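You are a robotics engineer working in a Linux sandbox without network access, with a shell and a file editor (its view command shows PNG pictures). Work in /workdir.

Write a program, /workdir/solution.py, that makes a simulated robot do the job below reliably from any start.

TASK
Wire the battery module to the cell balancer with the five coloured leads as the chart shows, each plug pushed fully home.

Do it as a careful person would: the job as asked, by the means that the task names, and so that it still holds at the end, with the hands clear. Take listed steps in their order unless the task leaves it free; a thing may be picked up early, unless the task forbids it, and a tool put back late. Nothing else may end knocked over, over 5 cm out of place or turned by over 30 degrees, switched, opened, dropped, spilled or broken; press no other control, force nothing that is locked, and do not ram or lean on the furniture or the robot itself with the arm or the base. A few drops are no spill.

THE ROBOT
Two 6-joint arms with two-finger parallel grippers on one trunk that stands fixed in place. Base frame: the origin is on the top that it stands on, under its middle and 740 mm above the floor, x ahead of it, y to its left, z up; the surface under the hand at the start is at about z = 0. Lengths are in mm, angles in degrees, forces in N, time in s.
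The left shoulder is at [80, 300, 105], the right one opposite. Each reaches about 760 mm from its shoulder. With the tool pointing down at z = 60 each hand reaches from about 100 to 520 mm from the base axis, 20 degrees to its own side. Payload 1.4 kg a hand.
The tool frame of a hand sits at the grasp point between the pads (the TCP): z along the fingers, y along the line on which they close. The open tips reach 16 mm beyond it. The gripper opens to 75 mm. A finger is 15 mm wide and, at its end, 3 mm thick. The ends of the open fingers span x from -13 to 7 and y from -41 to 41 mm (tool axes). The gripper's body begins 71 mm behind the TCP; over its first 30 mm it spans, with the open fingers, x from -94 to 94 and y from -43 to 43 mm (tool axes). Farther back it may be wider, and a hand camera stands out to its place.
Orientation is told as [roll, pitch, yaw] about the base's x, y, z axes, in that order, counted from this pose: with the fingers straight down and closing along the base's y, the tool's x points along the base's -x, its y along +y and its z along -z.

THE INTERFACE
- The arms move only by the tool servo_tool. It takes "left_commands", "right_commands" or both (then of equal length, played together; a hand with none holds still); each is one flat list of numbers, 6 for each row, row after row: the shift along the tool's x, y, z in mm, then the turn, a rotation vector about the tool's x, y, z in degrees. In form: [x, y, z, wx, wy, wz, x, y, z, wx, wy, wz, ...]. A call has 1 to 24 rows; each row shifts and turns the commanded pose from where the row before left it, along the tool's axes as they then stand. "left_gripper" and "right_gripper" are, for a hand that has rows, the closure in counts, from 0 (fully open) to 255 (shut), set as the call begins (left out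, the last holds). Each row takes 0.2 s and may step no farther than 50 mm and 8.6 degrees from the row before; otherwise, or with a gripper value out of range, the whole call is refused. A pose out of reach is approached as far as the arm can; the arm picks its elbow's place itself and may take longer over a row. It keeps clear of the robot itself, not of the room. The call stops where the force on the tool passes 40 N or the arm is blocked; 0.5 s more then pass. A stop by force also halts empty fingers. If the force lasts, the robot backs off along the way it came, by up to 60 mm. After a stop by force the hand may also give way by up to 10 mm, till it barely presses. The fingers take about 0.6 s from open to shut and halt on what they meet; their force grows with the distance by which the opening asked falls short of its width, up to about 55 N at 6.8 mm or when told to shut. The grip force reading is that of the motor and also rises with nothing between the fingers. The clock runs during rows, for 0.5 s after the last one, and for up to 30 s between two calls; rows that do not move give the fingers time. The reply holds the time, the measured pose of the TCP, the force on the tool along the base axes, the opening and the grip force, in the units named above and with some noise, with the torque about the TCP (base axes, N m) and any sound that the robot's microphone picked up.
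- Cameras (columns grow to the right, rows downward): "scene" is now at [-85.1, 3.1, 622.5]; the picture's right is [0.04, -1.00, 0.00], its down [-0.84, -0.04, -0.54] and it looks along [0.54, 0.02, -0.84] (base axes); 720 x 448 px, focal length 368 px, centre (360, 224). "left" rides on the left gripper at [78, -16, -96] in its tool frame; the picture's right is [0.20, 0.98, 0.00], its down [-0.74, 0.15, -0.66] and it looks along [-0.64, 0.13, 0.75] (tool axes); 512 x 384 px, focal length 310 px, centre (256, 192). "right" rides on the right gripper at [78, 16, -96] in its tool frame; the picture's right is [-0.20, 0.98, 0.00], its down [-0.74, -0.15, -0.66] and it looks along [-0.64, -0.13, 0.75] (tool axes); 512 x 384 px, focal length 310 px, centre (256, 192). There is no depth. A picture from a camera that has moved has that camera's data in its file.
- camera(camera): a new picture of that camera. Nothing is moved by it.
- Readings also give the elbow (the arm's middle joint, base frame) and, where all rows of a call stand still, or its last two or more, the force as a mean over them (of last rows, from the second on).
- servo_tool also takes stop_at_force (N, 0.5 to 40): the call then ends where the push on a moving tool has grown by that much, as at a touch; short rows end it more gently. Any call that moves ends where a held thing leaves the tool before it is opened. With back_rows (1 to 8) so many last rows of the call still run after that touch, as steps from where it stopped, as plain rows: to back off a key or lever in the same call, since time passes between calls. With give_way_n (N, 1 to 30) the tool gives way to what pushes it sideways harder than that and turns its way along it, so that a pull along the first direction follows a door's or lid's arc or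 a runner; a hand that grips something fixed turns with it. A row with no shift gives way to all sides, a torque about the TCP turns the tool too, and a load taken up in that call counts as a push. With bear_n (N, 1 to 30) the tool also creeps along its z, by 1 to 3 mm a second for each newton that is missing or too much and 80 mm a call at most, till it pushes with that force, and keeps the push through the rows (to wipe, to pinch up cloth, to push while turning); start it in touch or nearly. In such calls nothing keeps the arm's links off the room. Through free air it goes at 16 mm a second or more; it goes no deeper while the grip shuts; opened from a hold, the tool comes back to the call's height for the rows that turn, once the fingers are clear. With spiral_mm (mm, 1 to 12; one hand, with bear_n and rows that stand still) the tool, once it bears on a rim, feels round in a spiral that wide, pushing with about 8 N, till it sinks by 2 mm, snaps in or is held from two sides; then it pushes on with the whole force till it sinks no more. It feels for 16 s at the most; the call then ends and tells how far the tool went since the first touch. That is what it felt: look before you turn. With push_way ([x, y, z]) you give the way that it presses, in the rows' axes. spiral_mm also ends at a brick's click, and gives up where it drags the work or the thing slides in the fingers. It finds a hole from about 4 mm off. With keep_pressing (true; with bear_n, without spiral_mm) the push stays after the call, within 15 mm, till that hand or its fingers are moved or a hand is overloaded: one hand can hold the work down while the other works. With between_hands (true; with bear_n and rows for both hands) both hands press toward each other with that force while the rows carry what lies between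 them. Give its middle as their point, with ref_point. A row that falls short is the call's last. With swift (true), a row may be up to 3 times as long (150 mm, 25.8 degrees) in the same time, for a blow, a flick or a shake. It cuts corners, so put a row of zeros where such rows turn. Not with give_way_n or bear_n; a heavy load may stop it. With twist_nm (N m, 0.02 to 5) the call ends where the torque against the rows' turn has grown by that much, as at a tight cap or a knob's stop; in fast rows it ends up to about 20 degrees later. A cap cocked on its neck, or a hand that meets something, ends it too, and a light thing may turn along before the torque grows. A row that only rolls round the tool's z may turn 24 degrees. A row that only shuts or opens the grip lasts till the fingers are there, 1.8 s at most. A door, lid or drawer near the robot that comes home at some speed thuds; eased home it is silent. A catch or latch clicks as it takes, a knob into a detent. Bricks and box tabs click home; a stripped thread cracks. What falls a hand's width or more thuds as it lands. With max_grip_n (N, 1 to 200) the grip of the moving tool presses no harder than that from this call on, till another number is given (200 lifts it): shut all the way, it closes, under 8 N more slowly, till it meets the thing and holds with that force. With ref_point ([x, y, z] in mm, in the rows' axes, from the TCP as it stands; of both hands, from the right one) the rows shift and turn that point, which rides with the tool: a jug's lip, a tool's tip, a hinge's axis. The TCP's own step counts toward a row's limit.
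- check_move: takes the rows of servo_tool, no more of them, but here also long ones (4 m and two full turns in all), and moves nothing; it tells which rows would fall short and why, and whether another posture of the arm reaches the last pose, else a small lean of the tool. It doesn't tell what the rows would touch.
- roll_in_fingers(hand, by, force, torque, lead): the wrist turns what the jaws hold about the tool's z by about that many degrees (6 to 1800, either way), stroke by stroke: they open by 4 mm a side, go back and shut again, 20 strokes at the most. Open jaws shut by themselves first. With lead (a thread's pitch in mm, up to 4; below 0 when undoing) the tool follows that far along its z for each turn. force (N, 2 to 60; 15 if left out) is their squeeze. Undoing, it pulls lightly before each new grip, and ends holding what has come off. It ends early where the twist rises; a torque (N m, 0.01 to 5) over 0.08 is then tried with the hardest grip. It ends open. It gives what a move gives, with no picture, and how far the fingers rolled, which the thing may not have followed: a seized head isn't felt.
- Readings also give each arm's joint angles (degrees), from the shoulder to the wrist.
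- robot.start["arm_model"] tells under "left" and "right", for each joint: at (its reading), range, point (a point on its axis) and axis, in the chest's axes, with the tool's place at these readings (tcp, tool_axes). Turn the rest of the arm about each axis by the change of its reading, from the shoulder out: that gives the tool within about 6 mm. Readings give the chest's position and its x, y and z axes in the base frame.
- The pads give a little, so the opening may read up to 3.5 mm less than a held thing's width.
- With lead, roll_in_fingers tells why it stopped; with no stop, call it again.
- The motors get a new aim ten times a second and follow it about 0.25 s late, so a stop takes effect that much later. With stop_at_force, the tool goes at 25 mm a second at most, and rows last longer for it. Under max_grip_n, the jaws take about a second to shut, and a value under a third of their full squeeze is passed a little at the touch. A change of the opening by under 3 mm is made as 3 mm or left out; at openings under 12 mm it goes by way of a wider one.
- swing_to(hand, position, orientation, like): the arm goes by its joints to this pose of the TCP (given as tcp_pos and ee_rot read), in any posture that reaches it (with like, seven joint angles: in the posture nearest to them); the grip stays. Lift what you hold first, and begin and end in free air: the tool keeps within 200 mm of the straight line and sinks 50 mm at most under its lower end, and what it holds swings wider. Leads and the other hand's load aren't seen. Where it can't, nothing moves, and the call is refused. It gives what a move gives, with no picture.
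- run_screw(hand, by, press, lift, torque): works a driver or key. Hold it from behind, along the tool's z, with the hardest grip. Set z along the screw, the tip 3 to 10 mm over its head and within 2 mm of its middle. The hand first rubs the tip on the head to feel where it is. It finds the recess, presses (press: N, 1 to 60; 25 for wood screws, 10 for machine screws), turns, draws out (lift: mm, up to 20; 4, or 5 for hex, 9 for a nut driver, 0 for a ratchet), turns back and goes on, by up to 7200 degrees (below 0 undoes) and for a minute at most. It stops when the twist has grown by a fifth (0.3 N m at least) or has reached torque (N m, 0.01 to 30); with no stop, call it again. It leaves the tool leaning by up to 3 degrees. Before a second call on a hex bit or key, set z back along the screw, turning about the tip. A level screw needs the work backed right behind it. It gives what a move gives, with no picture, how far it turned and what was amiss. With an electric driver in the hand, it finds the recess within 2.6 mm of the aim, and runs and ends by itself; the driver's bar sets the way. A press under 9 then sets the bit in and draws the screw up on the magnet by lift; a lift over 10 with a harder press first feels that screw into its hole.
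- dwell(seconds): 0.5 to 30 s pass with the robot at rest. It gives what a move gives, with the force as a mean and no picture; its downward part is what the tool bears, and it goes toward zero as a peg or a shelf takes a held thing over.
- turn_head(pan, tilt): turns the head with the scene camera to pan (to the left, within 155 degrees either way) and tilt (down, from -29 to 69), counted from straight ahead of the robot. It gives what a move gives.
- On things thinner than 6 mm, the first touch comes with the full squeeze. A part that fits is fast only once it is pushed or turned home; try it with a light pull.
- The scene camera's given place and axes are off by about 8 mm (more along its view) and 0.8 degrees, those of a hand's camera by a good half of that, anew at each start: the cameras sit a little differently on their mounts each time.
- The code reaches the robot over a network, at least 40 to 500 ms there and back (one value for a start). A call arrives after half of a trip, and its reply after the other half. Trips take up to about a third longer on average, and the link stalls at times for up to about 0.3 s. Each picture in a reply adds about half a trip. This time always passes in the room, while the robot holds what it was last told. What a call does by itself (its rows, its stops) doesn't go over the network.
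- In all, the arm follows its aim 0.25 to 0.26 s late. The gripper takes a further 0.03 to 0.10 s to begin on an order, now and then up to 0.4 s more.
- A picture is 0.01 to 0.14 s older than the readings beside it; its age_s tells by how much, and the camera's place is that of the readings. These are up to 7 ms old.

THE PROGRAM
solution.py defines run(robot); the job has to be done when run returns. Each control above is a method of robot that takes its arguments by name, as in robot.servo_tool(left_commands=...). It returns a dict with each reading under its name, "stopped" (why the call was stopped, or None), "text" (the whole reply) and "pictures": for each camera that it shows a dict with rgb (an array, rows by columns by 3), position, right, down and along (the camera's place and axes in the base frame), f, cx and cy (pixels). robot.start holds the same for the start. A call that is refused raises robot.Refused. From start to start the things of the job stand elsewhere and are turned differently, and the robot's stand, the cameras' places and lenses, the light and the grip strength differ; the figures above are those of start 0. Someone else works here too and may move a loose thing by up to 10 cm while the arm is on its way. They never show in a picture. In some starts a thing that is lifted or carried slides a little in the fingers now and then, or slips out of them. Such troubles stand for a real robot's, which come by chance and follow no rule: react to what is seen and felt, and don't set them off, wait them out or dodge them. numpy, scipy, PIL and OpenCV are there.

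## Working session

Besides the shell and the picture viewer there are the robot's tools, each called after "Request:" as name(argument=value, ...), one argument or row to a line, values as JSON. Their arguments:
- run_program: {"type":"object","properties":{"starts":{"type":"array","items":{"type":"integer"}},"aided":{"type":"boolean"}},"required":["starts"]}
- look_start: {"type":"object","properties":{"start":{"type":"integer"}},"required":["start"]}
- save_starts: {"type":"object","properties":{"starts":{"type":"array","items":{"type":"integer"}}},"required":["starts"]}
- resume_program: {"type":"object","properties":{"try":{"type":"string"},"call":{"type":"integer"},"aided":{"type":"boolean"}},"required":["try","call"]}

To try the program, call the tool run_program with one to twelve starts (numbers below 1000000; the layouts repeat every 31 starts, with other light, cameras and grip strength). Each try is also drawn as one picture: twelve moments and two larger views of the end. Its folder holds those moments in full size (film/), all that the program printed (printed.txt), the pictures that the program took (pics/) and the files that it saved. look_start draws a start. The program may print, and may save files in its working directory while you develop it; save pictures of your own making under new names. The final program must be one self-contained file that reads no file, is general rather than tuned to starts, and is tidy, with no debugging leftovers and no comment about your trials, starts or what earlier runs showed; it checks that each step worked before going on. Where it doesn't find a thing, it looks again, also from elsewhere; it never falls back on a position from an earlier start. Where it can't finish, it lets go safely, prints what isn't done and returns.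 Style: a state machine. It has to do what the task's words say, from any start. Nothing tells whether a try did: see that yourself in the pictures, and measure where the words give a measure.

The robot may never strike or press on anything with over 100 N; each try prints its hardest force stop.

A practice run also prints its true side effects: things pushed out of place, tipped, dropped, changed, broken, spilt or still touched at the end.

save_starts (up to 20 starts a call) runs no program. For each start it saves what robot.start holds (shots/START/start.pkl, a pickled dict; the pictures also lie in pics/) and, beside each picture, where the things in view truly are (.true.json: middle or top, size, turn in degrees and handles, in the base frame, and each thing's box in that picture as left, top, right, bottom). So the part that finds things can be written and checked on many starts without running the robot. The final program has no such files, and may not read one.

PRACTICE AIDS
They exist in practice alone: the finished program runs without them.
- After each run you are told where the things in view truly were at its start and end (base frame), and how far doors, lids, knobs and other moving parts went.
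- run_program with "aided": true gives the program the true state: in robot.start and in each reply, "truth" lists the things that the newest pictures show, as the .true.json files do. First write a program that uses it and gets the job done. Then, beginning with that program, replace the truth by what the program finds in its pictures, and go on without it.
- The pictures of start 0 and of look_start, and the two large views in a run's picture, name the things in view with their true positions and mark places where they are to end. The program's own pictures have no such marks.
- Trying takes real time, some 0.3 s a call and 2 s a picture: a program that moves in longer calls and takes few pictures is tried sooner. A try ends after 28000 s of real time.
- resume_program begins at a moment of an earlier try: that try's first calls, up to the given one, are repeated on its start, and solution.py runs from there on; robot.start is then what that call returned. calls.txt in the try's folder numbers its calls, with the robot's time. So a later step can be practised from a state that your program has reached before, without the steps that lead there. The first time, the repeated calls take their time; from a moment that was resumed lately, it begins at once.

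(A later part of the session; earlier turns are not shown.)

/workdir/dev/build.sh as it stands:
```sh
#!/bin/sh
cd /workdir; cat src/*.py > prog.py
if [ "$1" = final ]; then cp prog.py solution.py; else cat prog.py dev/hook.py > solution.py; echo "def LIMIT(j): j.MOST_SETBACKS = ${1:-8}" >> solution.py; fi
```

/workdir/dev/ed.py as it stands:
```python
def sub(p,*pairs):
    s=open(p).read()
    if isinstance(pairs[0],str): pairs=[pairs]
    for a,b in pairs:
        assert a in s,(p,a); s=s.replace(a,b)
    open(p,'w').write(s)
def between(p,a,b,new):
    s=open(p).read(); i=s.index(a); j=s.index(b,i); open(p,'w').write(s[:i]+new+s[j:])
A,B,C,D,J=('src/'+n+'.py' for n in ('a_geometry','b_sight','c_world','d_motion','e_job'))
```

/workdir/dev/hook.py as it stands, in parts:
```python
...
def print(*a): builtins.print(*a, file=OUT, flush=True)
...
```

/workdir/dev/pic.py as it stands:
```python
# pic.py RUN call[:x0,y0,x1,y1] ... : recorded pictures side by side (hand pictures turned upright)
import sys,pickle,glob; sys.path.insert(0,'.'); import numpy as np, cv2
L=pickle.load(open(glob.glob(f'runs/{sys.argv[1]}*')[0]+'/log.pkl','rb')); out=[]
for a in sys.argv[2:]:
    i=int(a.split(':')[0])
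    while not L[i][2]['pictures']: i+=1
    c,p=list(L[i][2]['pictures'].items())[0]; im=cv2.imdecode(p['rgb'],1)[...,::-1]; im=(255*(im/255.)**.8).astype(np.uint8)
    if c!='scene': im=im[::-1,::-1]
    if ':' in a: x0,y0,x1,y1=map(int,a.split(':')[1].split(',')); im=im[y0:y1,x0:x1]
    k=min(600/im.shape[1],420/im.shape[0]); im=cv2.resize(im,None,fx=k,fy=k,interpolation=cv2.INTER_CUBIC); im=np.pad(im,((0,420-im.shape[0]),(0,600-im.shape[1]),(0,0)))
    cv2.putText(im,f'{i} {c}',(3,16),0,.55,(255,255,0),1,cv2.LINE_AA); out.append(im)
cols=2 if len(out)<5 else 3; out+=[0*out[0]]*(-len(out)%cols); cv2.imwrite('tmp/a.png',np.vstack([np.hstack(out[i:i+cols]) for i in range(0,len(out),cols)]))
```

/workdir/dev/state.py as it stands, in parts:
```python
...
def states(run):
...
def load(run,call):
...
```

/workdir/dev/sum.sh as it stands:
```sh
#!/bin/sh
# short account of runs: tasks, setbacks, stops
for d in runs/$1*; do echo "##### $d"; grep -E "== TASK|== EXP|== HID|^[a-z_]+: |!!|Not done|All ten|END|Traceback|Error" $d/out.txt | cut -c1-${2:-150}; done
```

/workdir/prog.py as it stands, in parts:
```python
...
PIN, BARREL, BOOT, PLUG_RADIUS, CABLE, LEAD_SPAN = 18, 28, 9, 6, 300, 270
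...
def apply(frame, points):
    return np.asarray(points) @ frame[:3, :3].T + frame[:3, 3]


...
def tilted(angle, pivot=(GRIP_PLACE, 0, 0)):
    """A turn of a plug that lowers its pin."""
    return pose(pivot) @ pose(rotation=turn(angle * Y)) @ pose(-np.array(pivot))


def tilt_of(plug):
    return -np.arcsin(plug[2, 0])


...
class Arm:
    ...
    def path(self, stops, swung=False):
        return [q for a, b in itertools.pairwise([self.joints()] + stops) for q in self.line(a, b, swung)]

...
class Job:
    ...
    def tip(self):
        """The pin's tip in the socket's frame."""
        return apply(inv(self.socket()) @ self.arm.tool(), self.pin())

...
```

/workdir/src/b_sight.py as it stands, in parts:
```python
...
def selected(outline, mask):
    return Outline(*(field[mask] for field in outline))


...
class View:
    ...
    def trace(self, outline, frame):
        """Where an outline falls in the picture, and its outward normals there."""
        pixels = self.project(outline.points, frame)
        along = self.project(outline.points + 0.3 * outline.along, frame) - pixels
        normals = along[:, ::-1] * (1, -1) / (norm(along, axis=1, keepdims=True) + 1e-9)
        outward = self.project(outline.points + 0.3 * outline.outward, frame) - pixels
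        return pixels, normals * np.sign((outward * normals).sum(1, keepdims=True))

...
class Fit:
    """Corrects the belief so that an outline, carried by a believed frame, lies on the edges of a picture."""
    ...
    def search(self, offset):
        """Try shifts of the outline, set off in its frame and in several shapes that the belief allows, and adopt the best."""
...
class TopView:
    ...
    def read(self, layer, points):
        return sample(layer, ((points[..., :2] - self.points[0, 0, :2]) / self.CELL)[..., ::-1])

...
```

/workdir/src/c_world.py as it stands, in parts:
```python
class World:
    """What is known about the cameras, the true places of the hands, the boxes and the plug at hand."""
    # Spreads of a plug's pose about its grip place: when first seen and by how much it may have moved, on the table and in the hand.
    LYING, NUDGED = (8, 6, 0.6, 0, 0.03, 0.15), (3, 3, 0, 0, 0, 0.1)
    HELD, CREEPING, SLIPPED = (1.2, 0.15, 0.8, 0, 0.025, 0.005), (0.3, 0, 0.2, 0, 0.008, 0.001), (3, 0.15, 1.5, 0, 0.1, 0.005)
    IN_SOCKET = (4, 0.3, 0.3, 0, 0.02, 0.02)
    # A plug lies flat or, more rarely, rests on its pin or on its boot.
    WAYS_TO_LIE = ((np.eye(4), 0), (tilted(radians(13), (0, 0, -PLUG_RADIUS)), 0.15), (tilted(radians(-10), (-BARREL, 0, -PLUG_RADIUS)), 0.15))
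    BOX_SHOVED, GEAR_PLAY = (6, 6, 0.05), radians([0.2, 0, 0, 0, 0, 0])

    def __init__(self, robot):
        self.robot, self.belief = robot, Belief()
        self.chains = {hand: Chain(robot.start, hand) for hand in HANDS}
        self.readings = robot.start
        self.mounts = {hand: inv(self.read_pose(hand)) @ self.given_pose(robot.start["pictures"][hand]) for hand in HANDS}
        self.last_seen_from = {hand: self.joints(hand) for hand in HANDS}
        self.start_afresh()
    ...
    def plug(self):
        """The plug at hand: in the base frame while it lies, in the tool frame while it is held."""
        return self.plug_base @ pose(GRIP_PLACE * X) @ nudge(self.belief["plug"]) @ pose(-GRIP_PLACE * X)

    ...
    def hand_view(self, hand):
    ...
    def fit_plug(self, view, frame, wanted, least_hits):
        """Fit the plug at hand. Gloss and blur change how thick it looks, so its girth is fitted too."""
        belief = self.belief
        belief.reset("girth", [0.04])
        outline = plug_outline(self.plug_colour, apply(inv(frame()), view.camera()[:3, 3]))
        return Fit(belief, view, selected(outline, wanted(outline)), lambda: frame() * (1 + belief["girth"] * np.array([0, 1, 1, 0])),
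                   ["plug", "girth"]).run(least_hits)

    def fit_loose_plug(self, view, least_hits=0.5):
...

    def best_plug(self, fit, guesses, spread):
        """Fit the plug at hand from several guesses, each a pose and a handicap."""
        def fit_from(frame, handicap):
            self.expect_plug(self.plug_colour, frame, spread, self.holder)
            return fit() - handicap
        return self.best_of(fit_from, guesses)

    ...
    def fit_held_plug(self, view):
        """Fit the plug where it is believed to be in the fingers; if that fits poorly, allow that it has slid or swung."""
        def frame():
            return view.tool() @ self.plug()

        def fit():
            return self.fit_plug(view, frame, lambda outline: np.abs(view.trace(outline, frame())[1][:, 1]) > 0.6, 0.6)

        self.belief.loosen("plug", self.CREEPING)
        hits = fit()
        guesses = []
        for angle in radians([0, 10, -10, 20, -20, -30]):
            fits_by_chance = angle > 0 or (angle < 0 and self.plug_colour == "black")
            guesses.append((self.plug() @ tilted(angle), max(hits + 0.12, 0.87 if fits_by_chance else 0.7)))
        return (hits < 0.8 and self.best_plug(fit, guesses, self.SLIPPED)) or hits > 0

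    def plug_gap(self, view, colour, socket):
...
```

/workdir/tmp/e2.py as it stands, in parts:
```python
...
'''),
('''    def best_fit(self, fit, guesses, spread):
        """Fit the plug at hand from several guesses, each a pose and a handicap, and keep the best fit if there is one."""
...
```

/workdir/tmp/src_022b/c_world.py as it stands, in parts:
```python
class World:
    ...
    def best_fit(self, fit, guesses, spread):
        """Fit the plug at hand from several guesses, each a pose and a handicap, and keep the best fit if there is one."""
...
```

```bash
cd /workdir && sed -n '405,441p;490,512p;610,640p;680,698p' runs/023_start81/out.txt | grep -v REJ | sed -E 's/ +/ /g; s/\[ /[/g' | cut -c1-170
```

```text
 fit[196] girth n=16 hits=0.94 ok d=[-0.6 0.2 0.5] [0. 3.4 0.1]
 fit[196] girth n=16 hits=0.88 ok d=[-0.9 0.2 -2. ] [0. 12.7 0. ]
 fit[196] girth n=11 hits=0.82 ok d=[2.7 0.3 1.4] [0. 4.5 -0. ]
 fit[196] balancer n=119 hits=0.79 ok d=[0.2 0.2 -0.2] [0. -0. 0.1]
 looked tip [-9.5 -2.4 7.3] true [-11. -3.5 2.5] p-1 h-1
 creep err [1. 0.7 -1. ] tip [-3. 0.7 -0.7] true [-4.1 0. -5.4] p3 h-2
 creep err [-5.7 -1. -0.6] tip [2.3 -1.1 -0.3] true [0.9 -2.4 -4.9] p4 h-3
 push (4, 0, 0) tip [3.9 -0.6 0.2] true [0.8 -2. -4.9] p6 h-2 F [-8.5, 5.4, -0.3] bend [-3.4 2.6]
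 push (10, 0, 0) tip [5.9 -0.1 1.2] true [0.8 -2. -5.4] p7 h-2 F [-12.3, 0.1, 1.7] bend [-9. 7.1]
 move n=2 at [363.2 -102.7 38.1] err [-4.7 3.7 -12.6] tip [-13. 3.4 -12.4] true [-12.3 5. -18.8] p8 h0
 feel (0, 0.3) False tip [-15. 3.4 -12.5] true [-12.3 5. -18.8] p8 h0
 move n=5 at [358.4 -101.6 41.1] err [-3.5 4.6 -8.8] tip [-19.7 4.8 -9.2] true [-19.2 4. -14.4] p7 h0
 fit[203] girth n=25 hits=1.00 ok d=[-2.6 -0.3 -1.7] [0. 5.9 -0.2]
 fit[203] balancer n=103 hits=0.84 ok d=[0.2 0.1 0.8] [-0. -0.1 0.1]
 looked tip [-22.5 4.5 -12.9] true [-19.2 4. -14.4] p7 h0
 creep err [0.6 -1.4 5.9] tip [-8.4 -1.3 6.2] true [-5.2 -2. 5.1] p6 h0
 fit[205] girth n=27 hits=0.96 ok d=[1.6 -0.2 -0.1] [-0. -0.3 0.1]
 fit[205] balancer n=118 hits=0.85 ok d=[-0. 0.6 -0.1] [0.1 -0.1 0. ]
 looked tip [-6.7 -1.7 6.2] true [-5.2 -2. 5.1] p6 h0
 creep err [0.9 1.3 4.2] tip [-3.1 1.3 4.5] true [-2.2 1. 3.1] p6 h0
 creep err [-8.7 -0.7 -3.6] tip [-0.7 -0.9 -3.3] true [0.8 -1.5 -4.4] p7 h-1
 push (4, 0, 0) tip [1. -3.1 -13.3] true [-0.1 -4. -15.4] p3 h-2 F [-1.8, -8.0, 2.0] bend [-3.8 3.8]
 push (10, 0, 0) tip [2.9 -1.9 -13.1] true [-0.1 -3. -15.4] p3 h-2 F [-9.6, -4.3, 2.4] bend [-7.6 7.6]
 move n=2 at [366.3 -108.2 36.2] err [-1.5 -0.2 -10.7] tip [-11.6 -2.6 -13.6] true [-8. -0.5 -15.5] p1 h-1
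 feel (0, 0.3) False tip [-11.6 -2.6 -13.6] true [-8. -0.5 -15.5] p1 h-1
 move n=5 at [362.2 -108.5 46.2] err [0.4 -2.5 -5.4] tip [-15.6 -2.8 -2.9] true [-14. -2.5 -4. ] p-0 h-1
 fit[212] girth n=27 hits=0.74 ok d=[0.6 -0.2 -0.5] [-0. 0.8 -0. ]
 fit[212] girth n=27 hits=0.81 ok d=[1.4 -0.1 -0.3] [0. 0.5 -0.1]
 fit[212] girth n=38 hits=0.74 ok d=[-0.5 0.2 -2. ] [0. -0.1 0.1]
 fit[212] girth n=16 hits=0.81 ok d=[0.9 -0. -3.2] [-0. 10.1 -0. ]
 fit[212] girth n=16 hits=0.88 ok d=[3.6 -0. 1.7] [0. 1.2 -0.1]
 fit[212] girth n=11 hits=0.82 ok d=[2.5 0.2 -1.2] [0. 11. -0.1]
 fit[212] balancer n=115 hits=0.81 ok d=[0.1 -0.5 -0.1] [-0.1 -0. -0. ]
enter: the plug has slipped in the fingers
[212] t=325.9 recover
 fit[241] balancer n=158 hits=0.80 ok d=[1. -1.4 -0.4] [-0.1 0. -0.1]
 looked tip [-21.4 2.6 36.6] true [-22. 3. 36.5] p-1 h0
 tip [-21.4 2.6 36.6] true [-22. 3. 36.5] p-1 h0 w 10.1 [-0.2 -0.1 0.3] [-0.5 -0.1]
[241] t=370.9 enter
 move n=6 at [358.3 -100.8 49. ] err [-0.2 0.4 -0.1] tip [-16.2 0.3 0.3] true [-17. 0. 0.] p-0 h0
 fit[243] girth n=26 hits=0.88 ok d=[0. -0.1 0. ] [-0. -0. -0.]
 fit[243] balancer n=122 hits=0.75 ok d=[0. 0.3 -0.5] [0.1 0.1 0.1]
 looked tip [-16.2 0.1 0.7] true [-17. 0. 0.] p-0 h0
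 creep err [0. -0.3 0.9] tip [-9. -0.3 1.2] true [-10. 0. 0.] p-0 h0
 fit[245] girth n=26 hits=0.85 ok d=[0.1 -0. -0. ] [-0. 0.1 -0. ]
 fit[245] balancer n=125 hits=0.76 ok d=[-0.1 -0.3 -0.3] [0. 0. -0.]
 looked tip [-8.8 -0.1 1.4] true [-10. 0. 0.] p-0 h0
 creep err [-0.2 1. -0.1] tip [-4.3 1. 0.2] true [-5. 1.5 0. ] p-0 h1
 creep err [-1.8 -0.7 0.1] tip [6.3 -0.7 0.4] true [5. 0.5 -0.5] p1 h1
 push (4, 0, 0) tip [8.5 -1.1 1. ] true [7. 0.5 -0.5] p1 h1 F [-6.7, -0.1, 1.1] bend [-4.4 1.4]
 push (10, 0, 0) tip [15.8 -1.4 1.7] true [13. 0. 0.] p-0 h0 F [-14.7, -6.3, 0.3] bend [-8. 3.6]
 feel (0, 0.3) True tip [15.8 -1.4 1.7] true [13. 0. 0.] p-0 h0
[249] t=379.7 push_home
 push (15, 0, 0) tip [18.2 -2.2 2.4] true [14. 0.5 0. ] p-0 h1 F [-20.0, -5.0, 0.2] bend [-13.2 5.1]
 !! stop stopped in row 2 (right hand): the force on the tool passed its limit at 40 N (the readings are from after the
 push (20, 0, 0) tip [16.7 -0.8 1. ] true [16. 0.5 0. ] p-0 h1 F [1.0, 0.2, -1.4] bend [0. 0.]
 tip [16.7 -0.8 1. ] true [16. 0.5 0. ] p-0 h1 w 10.1 [-0.1 -0.1 0.3] [-0.5 -0.1]
[251] t=381.8 let_go
 fit[305] girth n=46 hits=0.80 ok d=[-3.4 -0. -2.6] [-0.1 6.4 -0.8]
 lying err [1.2 0.7 2. ] -0.6
 err [2.9 0.4 -0.5] -0.7 w 23.1 [-2.7 0.1 -0.1] [1.6 -0.9]
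[305] t=486.0 grasp
 move n=8 at [264.3 -50.5 40.7] err [0.2 -0.8 0. ] 
 fit[307] girth n=51 hits=1.00 ok d=[0.8 -0.1 1.1] [0.1 -0.5 -0.1]
 lying err [2.8 0.4 -0.4] -0.7
 creep err [0.1 -0.2 -0.1] 
 creep err [-0.1 0.3 -0.1] 
 creep err [-0.1 -0.3 5.6] 
 !! stop stopped in row 1 (right hand): the force on the tool passed its limit at 40 N (the readings are from after the
 tip [-169.4 -85.3 -33.1] true [-172. -87.6 -34. ] p-0 h25 w 10.7 [0. 0. 0.] [0. 0.]
[311] t=494.3 lift
 move n=7 at [228.9 -76. 83.6] err [-1.8 -3.2 -1.6] 
[312] t=496.4 carry
 move n=2 at [244.3 -59.2 83. ] err [-0.8 -0.3 -0.7] 
 move n=2 at [283.2 -17.2 83.8] err [-0.3 0.8 0.1] 
 move n=2 at [329.2 31.5 88.2] err [-0.2 0.7 4.3] 
 move n=2 at [367.4 72. 89.1] err [-0.5 0.3 5.2] 
 move n=2 at [383.8 90.9 89.1] err [-0.2 2. 5.1] 
 fit[318] girth n=11 hits=0.73 ok d=[4.2 -0.2 6.7] [-0. -9.7 -0.1]
 fit[318] girth n=12 hits=0.75 ok d=[6. -0.2 2.8] [-0. -1.1 -0.1]
 fit[318] module n=166 hits=0.87 ok d=[-2.6 -0.6 -2.7] [0. 0.4 -0.2]
carry: the plug has slipped in the fingers
[318] t=502.4 recover
[319] t=503.9 set_down
 move n=5 at [231.7 -38.8 81.9] err [-0.4 -2.1 -3. ] 
[343] t=544.2 carry
 move n=2 at [239.1 -30.9 81.5] err [-1.1 0.8 -0.5] 
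 move n=2 at [260.8 -13. 82.9] err [-1.3 0.4 0.6] 
 move n=2 at [290.6 12.3 84.6] err [-1.4 0.7 1.9] 
 move n=2 at [322.7 39.8 86.1] err [-1.9 1. 3. ] 
 move n=2 at [352.6 65.1 89. ] err [-1.9 1.3 5.4] 
 move n=2 at [375.1 82.7 88.9] err [-1.3 0.6 5. ] 
 move n=2 at [382.8 90.9 89.6] err [-2. 1.7 5.5] 
 fit[351] girth n=11 hits=0.73 ok d=[3.6 -0.3 7.9] [-0. -12.2 -0.1]
 fit[351] module n=163 hits=0.87 ok d=[-1.8 1.1 -1.2] [-0.1 0.2 0.2]
carry: the plug has slipped in the fingers
[351] t=552.5 recover
```

```bash
cd /workdir && grep -E "fit\[(318|351|194|196|212)\]" runs/023_start81/out.txt | sed -E 's/ +/ /g; s/\[ /[/g' | cut -c1-120; sed -n '1000,1008p' runs/023_start81/out.txt| cut -c1-140; python3 dev/pic.py 023_start81 318:130,90,350,250 351:130,90,350,250 194:130,90,350,250 196:130,90,350,250 212:130,90,350,250 243:130,90,350,250; cat dev/heldtest.py
```

```text
 fit[194] girth n=27 hits=0.93 ok d=[-0. 0.1 0. ] [-0. -0. 0.]
 fit[194] balancer n=119 hits=0.85 ok d=[0.1 -0.5 0. ] [-0. -0. -0.]
 fit[196] girth n=27 hits=0.63 ok d=[-0. 0. 0.] [-0. -0.1 0. ]
 fit[196] girth n=27 hits=0.67 ok d=[0. 0. 0.] [-0. -0. 0.1]
 fit[196] girth n=28 hits=0.54 REJ d=[-0. -0. 0.] [0. 0. 0.]
 fit[196] girth n=16 hits=0.94 ok d=[-0.6 0.2 0.5] [0. 3.4 0.1]
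 fit[196] girth n=15 hits=0.20 REJ d=[0. 0. -0.] [0. 0. 0.]
 fit[196] girth n=16 hits=0.88 ok d=[-0.9 0.2 -2. ] [0. 12.7 0. ]
 fit[196] girth n=11 hits=0.82 ok d=[2.7 0.3 1.4] [0. 4.5 -0. ]
 fit[196] balancer n=119 hits=0.79 ok d=[0.2 0.2 -0.2] [0. -0. 0.1]
 fit[212] girth n=27 hits=0.74 ok d=[0.6 -0.2 -0.5] [-0. 0.8 -0. ]
 fit[212] girth n=27 hits=0.81 ok d=[1.4 -0.1 -0.3] [0. 0.5 -0.1]
 fit[212] girth n=38 hits=0.74 ok d=[-0.5 0.2 -2. ] [0. -0.1 0.1]
 fit[212] girth n=16 hits=0.81 ok d=[0.9 -0. -3.2] [-0. 10.1 -0. ]
 fit[212] girth n=15 hits=0.27 REJ d=[0. 0. 0.] [0. 0. 0.]
 fit[212] girth n=16 hits=0.88 ok d=[3.6 -0. 1.7] [0. 1.2 -0.1]
 fit[212] girth n=11 hits=0.82 ok d=[2.5 0.2 -1.2] [0. 11. -0.1]
 fit[212] balancer n=115 hits=0.81 ok d=[0.1 -0.5 -0.1] [-0.1 -0. -0. ]
 fit[318] girth n=26 hits=0.54 REJ d=[-0. 0. 0.] [0. 0. 0.]
 fit[318] girth n=26 hits=0.54 REJ d=[-0. 0. 0.] [0. 0. 0.]
 fit[318] girth n=40 hits=0.25 REJ d=[-0. -0. 0.] [0. 0. 0.]
 fit[318] girth n=16 hits=0.44 REJ d=[0. -0. 0.] [0. 0. 0.]
 fit[318] girth n=14 hits=0.36 REJ d=[0. 0. 0.] [0. 0. 0.]
 fit[318] girth n=11 hits=0.73 ok d=[4.2 -0.2 6.7] [-0. -9.7 -0.1]
 fit[318] girth n=12 hits=0.75 ok d=[6. -0.2 2.8] [-0. -1.1 -0.1]
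 fit[318] module n=166 hits=0.87 ok d=[-2.6 -0.6 -2.7] [0. 0.4 -0.2]
 fit[351] girth n=26 hits=0.46 REJ d=[-0. 0. -0.] [0. 0. 0.]
 fit[351] girth n=26 hits=0.38 REJ d=[-0. 0. -0.] [0. 0. 0.]
 fit[351] girth n=40 hits=0.30 REJ d=[0. 0. -0.] [0. 0. 0.]
 fit[351] girth n=16 hits=0.25 REJ d=[0. 0. 0.] [0. 0. 0.]
 fit[351] girth n=14 hits=0.43 REJ d=[-0. -0. 0.] [0. 0. 0.]
 fit[351] girth n=11 hits=0.73 ok d=[3.6 -0.3 7.9] [-0. -12.2 -0.1]
 fit[351] girth n=12 hits=0.58 REJ d=[0. -0. 0.] [0. 0. 0.]
 fit[351] module n=163 hits=0.87 ok d=[-1.8 1.1 -1.2] [-0.1 0.2 0.2]
      fit[501] girth n=27 hits=0.63 ok d=[-0.2  0.1 -0.1] [ 0.   0.2 -0. ]
      fit[501] girth n=27 hits=0.63 ok d=[-0.1  0.  -0. ] [ 0.  -0.1 -0. ]
      fit[501] girth n=39 hits=0.41 REJ d=[-0.  0.  0.] [0. 0. 0.]
      fit[501] girth n=16 hits=0.75 ok d=[-0.   0.  -2.8] [-0.   9.8  0.1]
      fit[501] girth n=14 hits=0.21 REJ d=[0. 0. 0.] [0. 0. 0.]
      fit[501] girth n=10 hits=0.60 ok d=[ 1.5 -0.  -3.5] [ 0.  13.4 -0. ]
      fit[501] girth n=12 hits=0.83 ok d=[3.5 0.2 3.3] [ 0.  -0.9 -0.1]
      fit[501] balancer n=109 hits=0.78 ok d=[ 2.6  1.7 -0.1] [-0.   0.   0.3]
enter: the plug has slipped in the fingers
import sys,json; sys.path.insert(0,'dev')
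from state import *
H=[]; _r=Fit.run
def r(s,l): x=_r(s,l); H.append(round(float(s.hits),2)); return x
Fit.run=r
rows=[]
for run in sys.argv[1:] or '019_start12 019_start2 019_start9 022_start46 022_start36 021_start6 016_start2 022_start48 022_start35 021_start23 022_start44 021_start1'.split():
    for rec in pickle.load(open(f'runs/{run}/rec.pkl','rb')):
        if rec['kind']!='look' or rec['tru'] is None or rec['state']!='carry' or rec['call'] not in states(run): continue
        j=load(run,rec['call']); w=j.world; H.clear(); before=w.plug(); v=w.hand_view(rec['hand'])
        d=inv(rec['plug'])@w.plug(); bel=rec['bel']@d; tip=lambda F:apply(F,PIN*X)
        t,o,b=(np.degrees(tilt_of(F)) for F in (rec['tru'],rec['bel'],bel)); e=tip(bel)-tip(rec['tru']); rows.append((t-o,t-b,*e))
        if len(H)>1 or abs(t-b)>3.5: print(run,rec['call'],rec['colour'],f'true {t:.0f} old {o:.0f} new {b:.0f}',e,H)
a=np.abs(rows); print(len(a),np.percentile(a,[50,90,99],axis=0))
```

View /workdir/tmp/a.png

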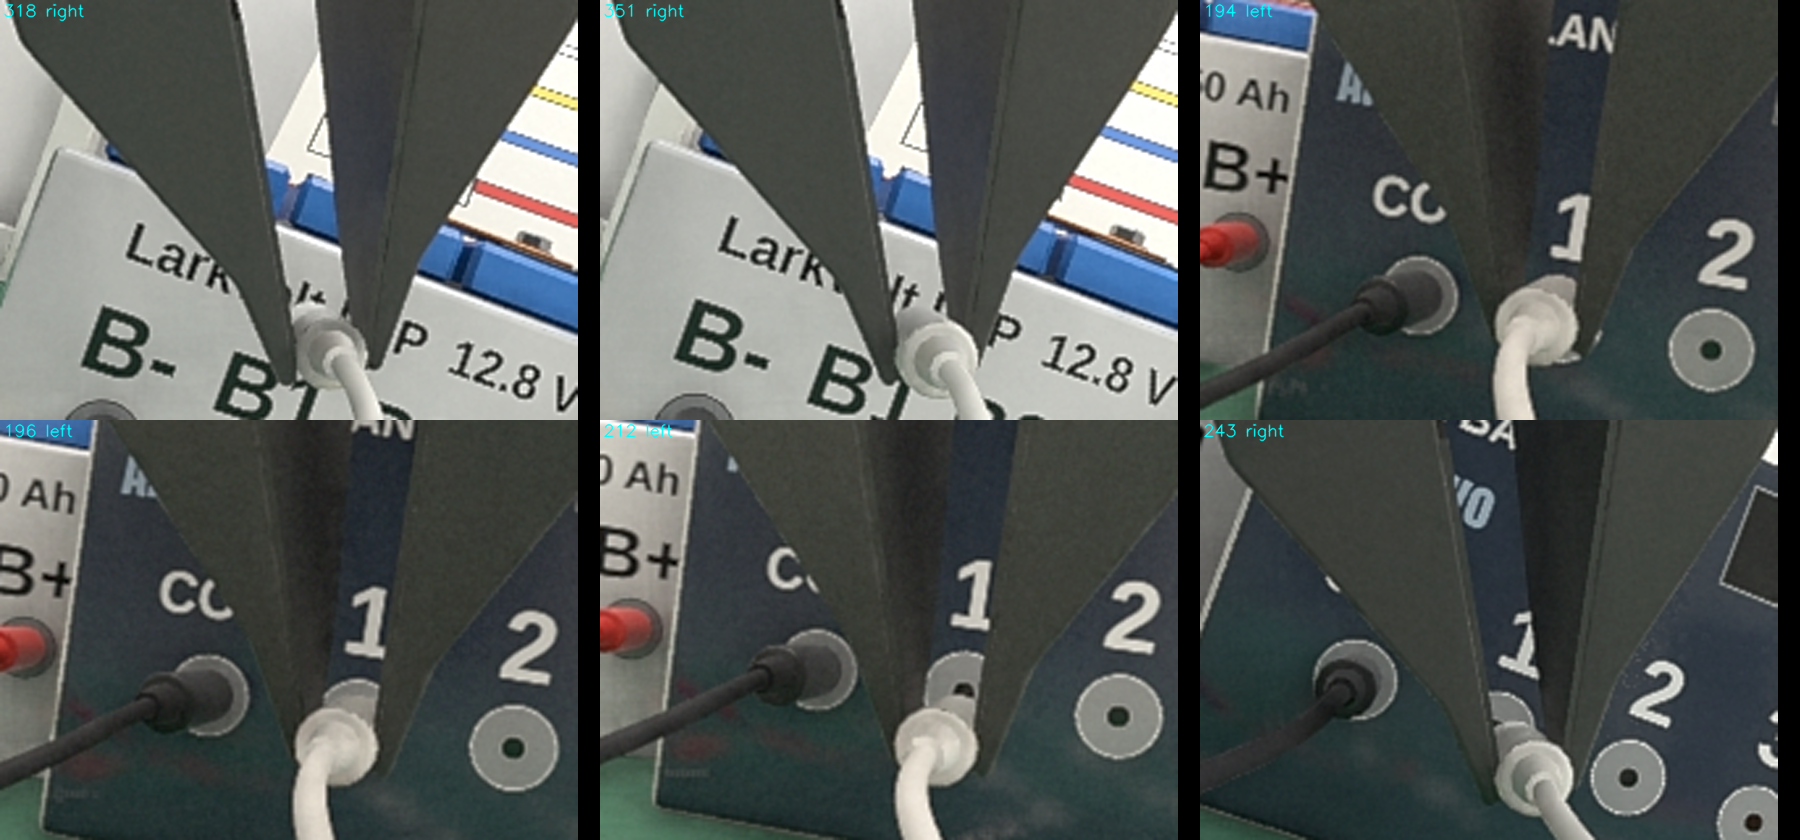

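```bash
cd /workdir && cat dev/state.py | head -60; cat > tmp/e4.py <<'EOF'
import sys; sys.path.insert(0,'dev')
from ed import *
sub(C,
('''        """Fit the plug at hand. Gloss and blur change how thick it looks, so its girth is fitted too."""''',
 '''        """Fit the plug at hand, and its girth, which gloss and blur change. A short outline has little merit, however well it fits."""'''),
('''        return Fit(belief, view, selected(outline, wanted(outline)), lambda: frame() * (1 + belief["girth"] * np.array([0, 1, 1, 0])),
                   ["plug", "girth"]).run(least_hits)
''','''        outline = selected(outline, wanted(outline))
        fit = Fit(belief, view, outline, lambda: frame() * (1 + belief["girth"] * np.array([0, 1, 1, 0])), ["plug", "girth"])
        return fit.run(least_hits) * min(len(outline.points) / 26, 1)
'''),
('''        def fit():
            return self.fit_plug(view, frame, lambda outline: np.abs(view.trace(outline, frame())[1][:, 1]) > 0.6, 0.6)
''','''        def fit(least_hits=0.7):
            return self.fit_plug(view, frame, lambda outline: np.abs(view.trace(outline, frame())[1][:, 1]) > 0.6, least_hits)
'''),
('''        hits = fit()
        guesses = []
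        for angle in radians([0, 10, -10, 20, -20, -30]):
            fits_by_chance = angle > 0 or (angle < 0 and self.plug_colour == "black")
            guesses.append((self.plug() @ tilted(angle), max(hits + 0.12, 0.87 if fits_by_chance else 0.7)))
        return (hits < 0.8 and self.best_fit(fit, guesses, self.SLIPPED)) or hits > 0
'''.replace('best_fit','best_plug'),'''        merit = fit(0.5)
        if merit < 0.8:
            self.best_plug(fit, [(self.plug() @ tilted(radians(angle)), max(merit + 0.12, by_chance)) for angle, by_chance in self.WAYS_TO_SWING],
                           self.SLIPPED)
'''),
('''    BOX_SHOVED, GEAR_PLAY''','''    # Angles by which a plug may have swung in the fingers, each with the merit that a fit can reach by chance.
    WAYS_TO_SWING = ((0, 0.45), (10, 0.87), (20, 0.87), (-10, 0.45), (-20, 0.45), (-30, 0.45))
    BOX_SHOVED, GEAR_PLAY'''),
)
EOF
python3 tmp/e4.py; grep -n "fit_held_plug" src/*.py dev/*.py; sh dev/build.sh 14
cat > dev/heldtest.py <<'EOF'
import sys,json; sys.path.insert(0,'dev')
from state import *
H=[]; _r=Fit.run
def r(s,l,*a): x=_r(s,l,*a); H.append(f'{s.hits*len(s.outline.points):.0f}/{len(s.outline.points)}'); return x
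Fit.run=r
rows=[]
for run in sys.argv[1:] or '019_start12 019_start2 019_start9 022_start46 022_start36 021_start6 016_start2 022_start48 022_start35 021_start23 022_start44 021_start1'.split():
    for rec in pickle.load(open(f'runs/{run}/rec.pkl','rb')):
        if rec['kind']!='look' or rec['tru'] is None or rec['state']!='carry' or rec['call'] not in states(run): continue
        j=load(run,rec['call']); w=j.world; H.clear(); before=w.plug(); v=w.hand_view(rec['hand'])
        d=inv(rec['plug'])@w.plug(); bel=rec['bel']@d; tip=lambda F:apply(F,PIN*X)
        t,o,b=(np.degrees(tilt_of(F)) for F in (rec['tru'],rec['bel']@inv(rec['plug'])@before,bel)); e=tip(bel)-tip(rec['tru']); rows.append((t-o,t-b,*e))
        if abs(b-o)>5 or abs(t-b)>3.5: print(run,rec['call'],rec['colour'],f'true {t:.0f} before {o:.0f} new {b:.0f}',e.round(1),*H)
a=np.abs(rows); print(len(a),np.percentile(a,[50,90,99],axis=0).round(1))
EOF
timeout 550 python3 dev/heldtest.py
```

```text
# load(run, call): present code's World/Planner in the state that the run's own program had just before that call
import sys,pickle,os,glob,importlib.util; sys.path.insert(0,'.'); os.environ['OUTF']='tmp/replay.txt'
import numpy as np, cv2, prog
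from prog import *
np.set_printoptions(suppress=True,precision=1,linewidth=200)
def brief(F): return f"({F[0,3]:.0f} {F[1,3]:.0f} h{np.degrees(heading_of(F)):.0f})"
def dec(r): return dict(r,pictures={c:dict(p,rgb=cv2.imdecode(p['rgb'],1)) for c,p in r['pictures'].items()})
LOGS={}
def log(run):
    if run not in LOGS: LOGS[run]=pickle.load(open(f'runs/{run}/log.pkl','rb'))
    return LOGS[run]
def states(run):
    f=f'tmp/state_{run}.pkl'; L=log(run)
    if not os.path.exists(f):
        spec=importlib.util.spec_from_file_location('S',f'runs/{run}/solution.py'); S=importlib.util.module_from_spec(spec); spec.loader.exec_module(S); out={}
        class End(BaseException): pass
        class Play:
            class Refused(Exception): pass
            def __init__(s): s.start=dec(L[0][2]); s.i=0
            def __getattr__(s,name):
                def g(**k):
                    s.i+=1
                    if s.i>=len(L) or L[s.i][0]!=name: raise End
                    if name=='camera':
                        w=S.JOB.world; out[s.i]=pickle.dumps((w.belief.slots,w.belief.mean,w.belief.cov,w.seated,w.last_seen_from,{k:v for k,v in w.readings.items() if k!='pictures'},w.plug_colour,w.plug_base,w.holder))
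                    return dec(L[s.i][2])
                return g
        try: S.run(Play())
        except End: pass
        pickle.dump(out,open(f,'wb'))
    return pickle.load(open(f,'rb'))
def load(run,call):
    L=log(run)
    class R:
        start=dec(L[0][2])
        def camera(s,camera): return dec(L[call][2])
    j=Job(R()); w=j.world
    w.belief.slots,w.belief.mean,w.belief.cov,w.seated,w.last_seen_from,w.readings,w.plug_colour,w.plug_base,w.holder=pickle.loads(states(run)[call])
    for k,n in (('girth',1),('plug',6)):
        if k not in w.belief.slots: w.belief.reset(k,[0]*n)
    j.planner=Planner(w,j.arms,dict(black=0,white=1,yellow=2,blue=3,red=4))
    return j
def scene_calls(run): return [i for i,(n,k,r) in enumerate(log(run)) if n=='camera' and k['camera']=='scene']
def truth(run,call,colour): return [(t['centre'],t['yaw']+90) for t in log(run)[call][2].get('truth',[]) if t['name']==colour+' banana plug']
src/c_world.py:111:            self.fit_held_plug(view)
src/c_world.py:199:    def fit_held_plug(self, view):
019_start12 111 red true 9 before -1 new -1 [ 6.1 -2.5  6.9] 11/26 9/26 26/40 14/15 3/16 4/11 4/11
019_start12 254 red true 14 before 0 new 0 [7.4 2.4 4.6] 2/26 7/26 24/40 6/15 3/16 3/11 2/11
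019_start2 309 white true -9 before 1 new -9 [3.1 2.9 1.3] 17/26 26/38 9/26 8/15 25/25 16/17 10/11
019_start9 263 black true 15 before 1 new 1 [60.4 -9.   5.6] 8/37 8/37 15/40 17/25 7/27 4/12 2/12
019_start9 341 black true 7 before 0 new 0 [27.3  5.9  1.9] 3/27 5/27 7/39 7/14 7/16 6/16 3/11
022_start46 211 white true -6 before 0 new -6 [-0.2 -2.1  0.7] 9/27 19/27 18/40 7/14 11/16 6/12 5/12
016_start2 167 white true 10 before 0 new 0 [ 1.7 -1.1  7.1] 11/26 11/26 13/40 6/14 5/16 5/11 4/12
022_start48 127 yellow true -10 before -0 new -6 [ 0.   1.3 -1.5] 18/27 17/26 20/38 11/27 13/17 8/11 5/12
021_start1 108 red true 6 before 0 new 6 [ 2.2 -0.9  0.4] 13/26 33/38 10/27 2/16 13/26 11/17 5/11
117 [[ 0.7  0.6  2.1  0.6  0.6]
 [ 1.9  1.4  4.3  1.5  1.5]
 [13.  13.  60.1  5.7  6.7]]
```

```bash
cd /workdir && cat > tmp/h1.py <<'EOF'
import re,glob,collections
R=collections.defaultdict(list)
for f in sorted(glob.glob('runs/02[0-3]_*/out.txt')):
    col=None; st=None; seen=set(); lines=open(f).read().splitlines()
    for k,l in enumerate(lines):
        m=re.match(r'\[(\d+)\] t=\S+ (\w+)',l)
        if m: st=m[2]
        if '== TASK' in l: col=l.split()[3]
        m=re.search(r'fit\[(\d+)\] girth n=(\d+) hits=(\S+)',l)
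        if m and st in('carry','enter') and m[1] not in seen:
            seen.add(m[1]); h=float(m[3]); R[col].append(h)
            if h<0.36:
                nx=next((x for x in lines[k:k+12] if 'looked' in x or re.match(r'[a-z_]+: ',x)),'')
                print(f[5:16],m[1],col,h,re.sub(' +',' ',nx)[:100])
import numpy as np
for c,v in R.items(): print(c,len(v),np.percentile(v,[1,5,25,50]).round(2))
EOF
python3 tmp/h1.py
```

```text
020_start12 93 black 0.35  looked tip [-21. -1.1 39.9] true [-22. -1. 39.5] p1 h0
020_start9/ 63 black 0.35  looked tip [-19.1 1.5 34.9] true [-22. 1. 35.] p2 h-2
020_start9/ 67 black 0.3  looked tip [-8.3 -1.4 3. ] true [-11. -1.5 3.5] p1 h-1
021_start8/ 30 black 0.3  looked tip [-14.7 0.3 0.3] true [-18.5 -0.2 3.4] p-3 h-1
021_start8/ 159 white 0.35  looked tip [-22.7 -6.2 34.5] true [-22.8 -6.5 34. ] p-0 h0
022_start36 133 black 0.32  looked tip [-17.7 -2.3 4.1] true [-20. -2.5 3.5] p1 h-1
022_start36 135 black 0.32  looked tip [-8.9 0.8 1.6] true [-11. 1. 1.5] p1 h0
022_start38 224 white 0.35  looked tip [-16.2 0. 43. ] true [-15.7 1.4 42. ] p-0 h0
022_start41 60 red 0.32  looked tip [-17.1 -3.9 11.5] true [-20.2 -4. 21.7] p-22 h0
022_start42 121 black 0.31  looked tip [-19.4 0.7 34.6] true [-19. 0.5 33.5] p1 h-1
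022_start44 252 white 0.19  looked tip [-18.9 2. 39.2] true [-22.4 1.8 38.5] p1 h1
022_start46 211 white 0.33  looked tip [-21.2 -2.1 34.7] true [-25.6 -1.4 36.9] p-6 h1
022_start47 219 white 0.19  looked tip [-17.2 -1.1 8.8] true [-20.4 -1. 7. ] p-0 h-0
023_start72 221 black 0.33  looked tip [-20.4 -1.9 34.9] true [-23. -2.5 34.5] p1 h-1
023_start72 243 black 0.32  looked tip [-7.9 -2.2 6.7] true [-8. -2.5 7.5] p1 h-1
023_start72 348 white 0.35  looked tip [-20.5 2.2 39.2] true [-24. 2. 39.] p-0 h0
red 235 [0.42 0.68 0.78 0.85]
black 227 [0.31 0.41 0.56 0.67]
white 184 [0.31 0.38 0.63 0.78]
yellow 180 [0.58 0.63 0.73 0.81]
blue 182 [0.58 0.65 0.77 0.84]
```

```bash
cd /workdir && for s in 72 86 80 65 84; do sh dev/sum.sh 023_start$s 120 | grep -vE "EXP|All ten" | sed -E 's/  == TASK //; s/cover //; s/ cost / c/; s/the force on the tool passed its limit at//; s/\(the readings.*//' ; done
```

```text
##### runs/023_start72
Plugg red 0.0 (340 14 6 h-7) left module lean 0 c-1
Plugg red 0.0 (348 -60 6 h-7) left balancer lean -15 c24
Plugg black 0.0 (365 129 6 h38) right module lean 0 c14
enter: the plug has slipped in the fingers
  == HIDDEN blue (465 -256 6 h2)
Drawi black 0.0 (226 2 6 h107) left DRAW to (182 -23 6 h103) c35
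  == HIDDEN black (388 35 6 h52)
  == HIDDEN blue (465 -256 6 h2)
Drawi black 0.0 (195 27 6 h42) right DRAW to (140 123 6 h-1) c67
Drawi black 0.0 (258 -16 6 h-9) left DRAW to (238 62 6 h-48) c56
  == HIDDEN blue (465 -256 6 h2)
Drawi black 0.0 (258 103 6 h-30) left DRAW to (282 126 6 h-20) c37
Plugg black 0.0 (293 121 6 h-23) left module lean 30 c18
Plugg black 0.0 (281 5 6 h-68) left balancer lean 0 c4
Drawi white 0.0 (192 -114 6 h13) right DRAW to (132 108 6 h-41) c194
  == HIDDEN blue (465 -257 6 h4)
Drawi white 0.0 (122 112 6 h-10) left DRAW to (191 152 6 h-40) c63
Plugg white 0.0 (166 -36 6 h-82) left balancer lean 0 c7
Plugg white 0.0 (253 29 6 h68) right module lean 0 c7
  == HIDDEN blue (464 -260 6 h0)
Plugg yellow 0.1 (388 157 6 h-30) left module lean 30 c10
  == HIDDEN blue (464 -262 6 h-2)
Plugg yellow 0.0 (422 220 6 h15) left balancer lean 0 c-4
Drawi blue 0.0 (314 -258 6 h2) right DRAW to (237 -238 6 h-6) c87
Plugg blue 0.0 (348 -246 6 h0) right balancer lean 42 c47
Plugg blue 0.0 (391 -323 6 h-23) right module lean 0 c-14
gaps: module bla[-0.2 -0.2 -0.2] red[-0.  0. -0.] whi[-0.2 -0.1 -0. ] yel[-0.2  0.  -0. ] blu[-0.2 -0.1 -0.1]
gaps: balancer bla[-0.2 -0.1 -0.1] red[0.3 0.2 0.1] whi[-0.6 -0.1  0. ] yel[0.1 0.  0.1] blu[-0.1 -0.2 -0.1]
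END t 1078.3 cpu 76 setbacks 8
##### runs/023_start86
  == HIDDEN blue (443 -260 6 h-9)
Plugg red 0.0 (322 4 6 h0) left module lean 0 c-1
  == HIDDEN blue (441 -258 6 h-9)
Plugg red 0.0 (326 -70 6 h0) left balancer lean -15 c24
  == HIDDEN blue (439 -255 6 h-8)
Plugg black 0.0 (330 112 6 h-15) left module lean 30 c11
  == HIDDEN blue (437 -255 6 h-7)
Plugg black 0.0 (308 41 6 h-30) left balancer lean 0 c1
  == HIDDEN blue (437 -255 6 h-8)
Drawi white 0.0 (224 -54 6 h-27) left DRAW to (124 119 6 h-49) c117
  == HIDDEN blue (437 -255 6 h-7)
Drawi white 0.0 (125 121 6 h-36) right DRAW to (246 191 6 h-96) c131
  == HIDDEN blue (437 -255 6 h-8)
Plugg white 0.0 (214 64 6 h-105) left module lean 30 c12
  == HIDDEN blue (434 -257 6 h-10)
Plugg white 0.0 (168 20 6 h-90) left balancer lean 0 c4
  == HIDDEN blue (434 -257 6 h-10)
Drawi yellow 0.0 (293 284 6 h39) left DRAW to (265 390 6 h4) c75
  == HIDDEN blue (434 -257 6 h-10)
Plugg yellow 0.0 (383 247 6 h-38) left module lean 15 c-4
  == HIDDEN blue (434 -257 6 h-10)
Plugg yellow 0.0 (391 311 6 h38) left balancer lean 0 c-9
  == HIDDEN blue (433 -255 6 h-7)
Drawi blue 0.0 (312 -321 6 h124) right DRAW to (234 -399 6 h134) c66
Plugg blue 0.0 (373 -283 6 h23) right balancer lean 42 c46
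      !! stop stopped in row 4 (right hand):  40 N 
enter: the arm was stopped
Press blue 1.0 (425 -166 40 h1) left balancer lean 0 c0
let_go: a pose is out of reach
Plugg blue 0.0 (395 -355 6 h-38) right module lean 0 c-15
gaps: module bla[-0.1 -0.1  0.1] red[ 0.   0.2 -0. ] whi[-0.1  0.  -0.1] yel[-0.2 -0.1 -0.1] blu[-0.1 -0.3 -0.2]
gaps: balancer bla[-0.1 -0.  -0.1] red[0.2 0.3 0.3] whi[0.1 0.2 0.2] yel[0.2 0.  0. ] blu[ 0.1  0.  -0. ]
END t 1012.3 cpu 60 setbacks 7
##### runs/023_start80
Plugg red 0.0 (356 108 6 h0) right module lean -15 c21
Plugg red 0.0 (374 30 6 h-7) left balancer lean 0 c4
Plugg black 0.0 (372 230 6 h15) right module lean 15 c34
push_home: the pin has slid off the socket
Plugg black 0.0 (388 174 6 h0) left module lean -42 c55
Plugg black 0.0 (398 146 6 h-7) left balancer lean 0 c-3
Drawi white 0.0 (198 14 6 h-37) right DRAW to (113 -133 6 h9) c130
Drawi white 0.0 (166 -24 6 h19) right DRAW to (166 -74 6 h49) c42
Drawi white 0.0 (225 -70 6 h53) right DRAW to (269 -102 6 h-17) c66
Plugg white 0.0 (214 -19 6 h30) right balancer lean 0 c-1
Plugg white 0.0 (288 -118 6 h-45) right module lean 15 c14
Plugg yellow 0.0 (490 343 6 h30) left module lean 15 c58
Plugg yellow 0.0 (424 380 6 h45) left balancer lean 0 c-17
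Plugg blue 0.0 (308 -148 6 h-15) right balancer lean -15 c-1
Plugg blue 0.0 (291 -225 6 h-52) right module lean 0 c-5
gaps: module bla[-0.5 -0.1 -0. ] red[-0.2 -0.3 -0.2] whi[-0.3 -0.2 -0.2] yel[-0.2 -0.3 -0.2] blu[-0.2 -0.4 -0.2]
gaps: balancer bla[-0.3 -0.2 -0.2] red[-0.1 -0.2 -0.1] whi[-0.8 -0.3 -0.3] yel[-0.1 -0.2 -0.2] blu[-0.3 -0.3 -0.2]
END t 768.1 cpu 51 setbacks 4
##### runs/023_start65
Plugg red 0.0 (374 10 6 h0) right module lean 0 c1
Plugg red 0.0 (380 -62 6 h7) left balancer lean -15 c24
  == HIDDEN white (161 -195 6 h-84)
Plugg black 0.0 (328 140 6 h-15) left module lean 30 c22
  == HIDDEN white (161 -195 6 h-84)
Plugg black 0.0 (315 61 6 h-38) left balancer lean 0 c0
Drawi white 0.0 (242 -99 6 h-10) left DRAW to (157 48 6 h-59) c718
Drawi white 0.0 (148 -57 6 h-48) right DRAW to (208 165 6 h-100) c168
Drawi white 0.0 (249 98 6 h-120) left DRAW to (281 122 6 h-53) c127
Plugg white 0.0 (295 104 6 h-60) left module lean 30 c10
Plugg white 0.0 (267 -16 6 h-60) left balancer lean 0 c6
Plugg yellow 0.0 (473 275 6 h23) left module lean 30 c3
Plugg yellow 0.0 (404 306 6 h45) left balancer lean 0 c-9
Plugg blue 0.0 (355 -251 6 h23) right balancer lean 42 c47
Plugg blue 0.0 (393 -315 6 h-23) right module lean 0 c-13
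gaps: module bla[-0.2 -0.   0.1] red[-0.  -0.2  0. ] whi[-0.3 -0.1 -0.1] yel[-0.2 -0.1 -0.2] blu[-0.2 -0.3 -0.2]
gaps: balancer bla[-0.1 -0.2 -0.2] red[0.3 0.3 0.1] whi[-0.6 -0.  -0.2] yel[0.2 0.1 0.1] blu[ 0.1 -0.1 -0.1]
END t 808.4 cpu 62 setbacks 3
##### runs/023_start84
Plugg red 0.0 (326 4 6 h0) left module lean 0 c-1
Plugg red 0.0 (333 -77 6 h-23) left balancer lean -15 c25
Plugg black 0.0 (338 144 6 h7) left module lean 30 c6
Plugg black 0.0 (344 68 6 h-7) left balancer lean 0 c0
Drawi white 0.0 (150 -150 6 h65) left DRAW to (81 -110 6 h50) c162
Plugg white 0.0 (248 -124 6 h0) right balancer lean -30 c10
enter: the plug has slipped in the fingers
Plugg white 0.0 (246 -175 6 h-30) left balancer lean 0 c14
Plugg white 0.0 (245 -215 6 h-68) left module lean 15 c15
Drawi yellow 0.0 (315 245 6 h41) left DRAW to (245 366 6 h-16) c81
Plugg yellow 0.0 (381 255 6 h-23) left module lean 0 c-17
Plugg yellow 0.0 (357 315 6 h53) left balancer lean 0 c-9
Plugg blue 0.0 (382 -242 6 h15) right balancer lean 42 c46
Plugg blue 0.0 (402 -314 6 h-15) right module lean -15 c-3
gaps: module bla[-0.4 -0.1  0.1] red[-0.1 -0.1 -0.1] whi[-0.2 -0.1  0. ] yel[-0.3 -0.1 -0. ] blu[-0.4 -0.4 -0.6]
gaps: balancer bla[-0.1 -0.2 -0.2] red[ 0.1 -0.1  0. ] whi[-0.5 -0.2 -0.1] yel[ 0.1 -0.  -0.2] blu[-0.2 -0.3 -0.3]
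END t 772.4 cpu 53 setbacks 3
```

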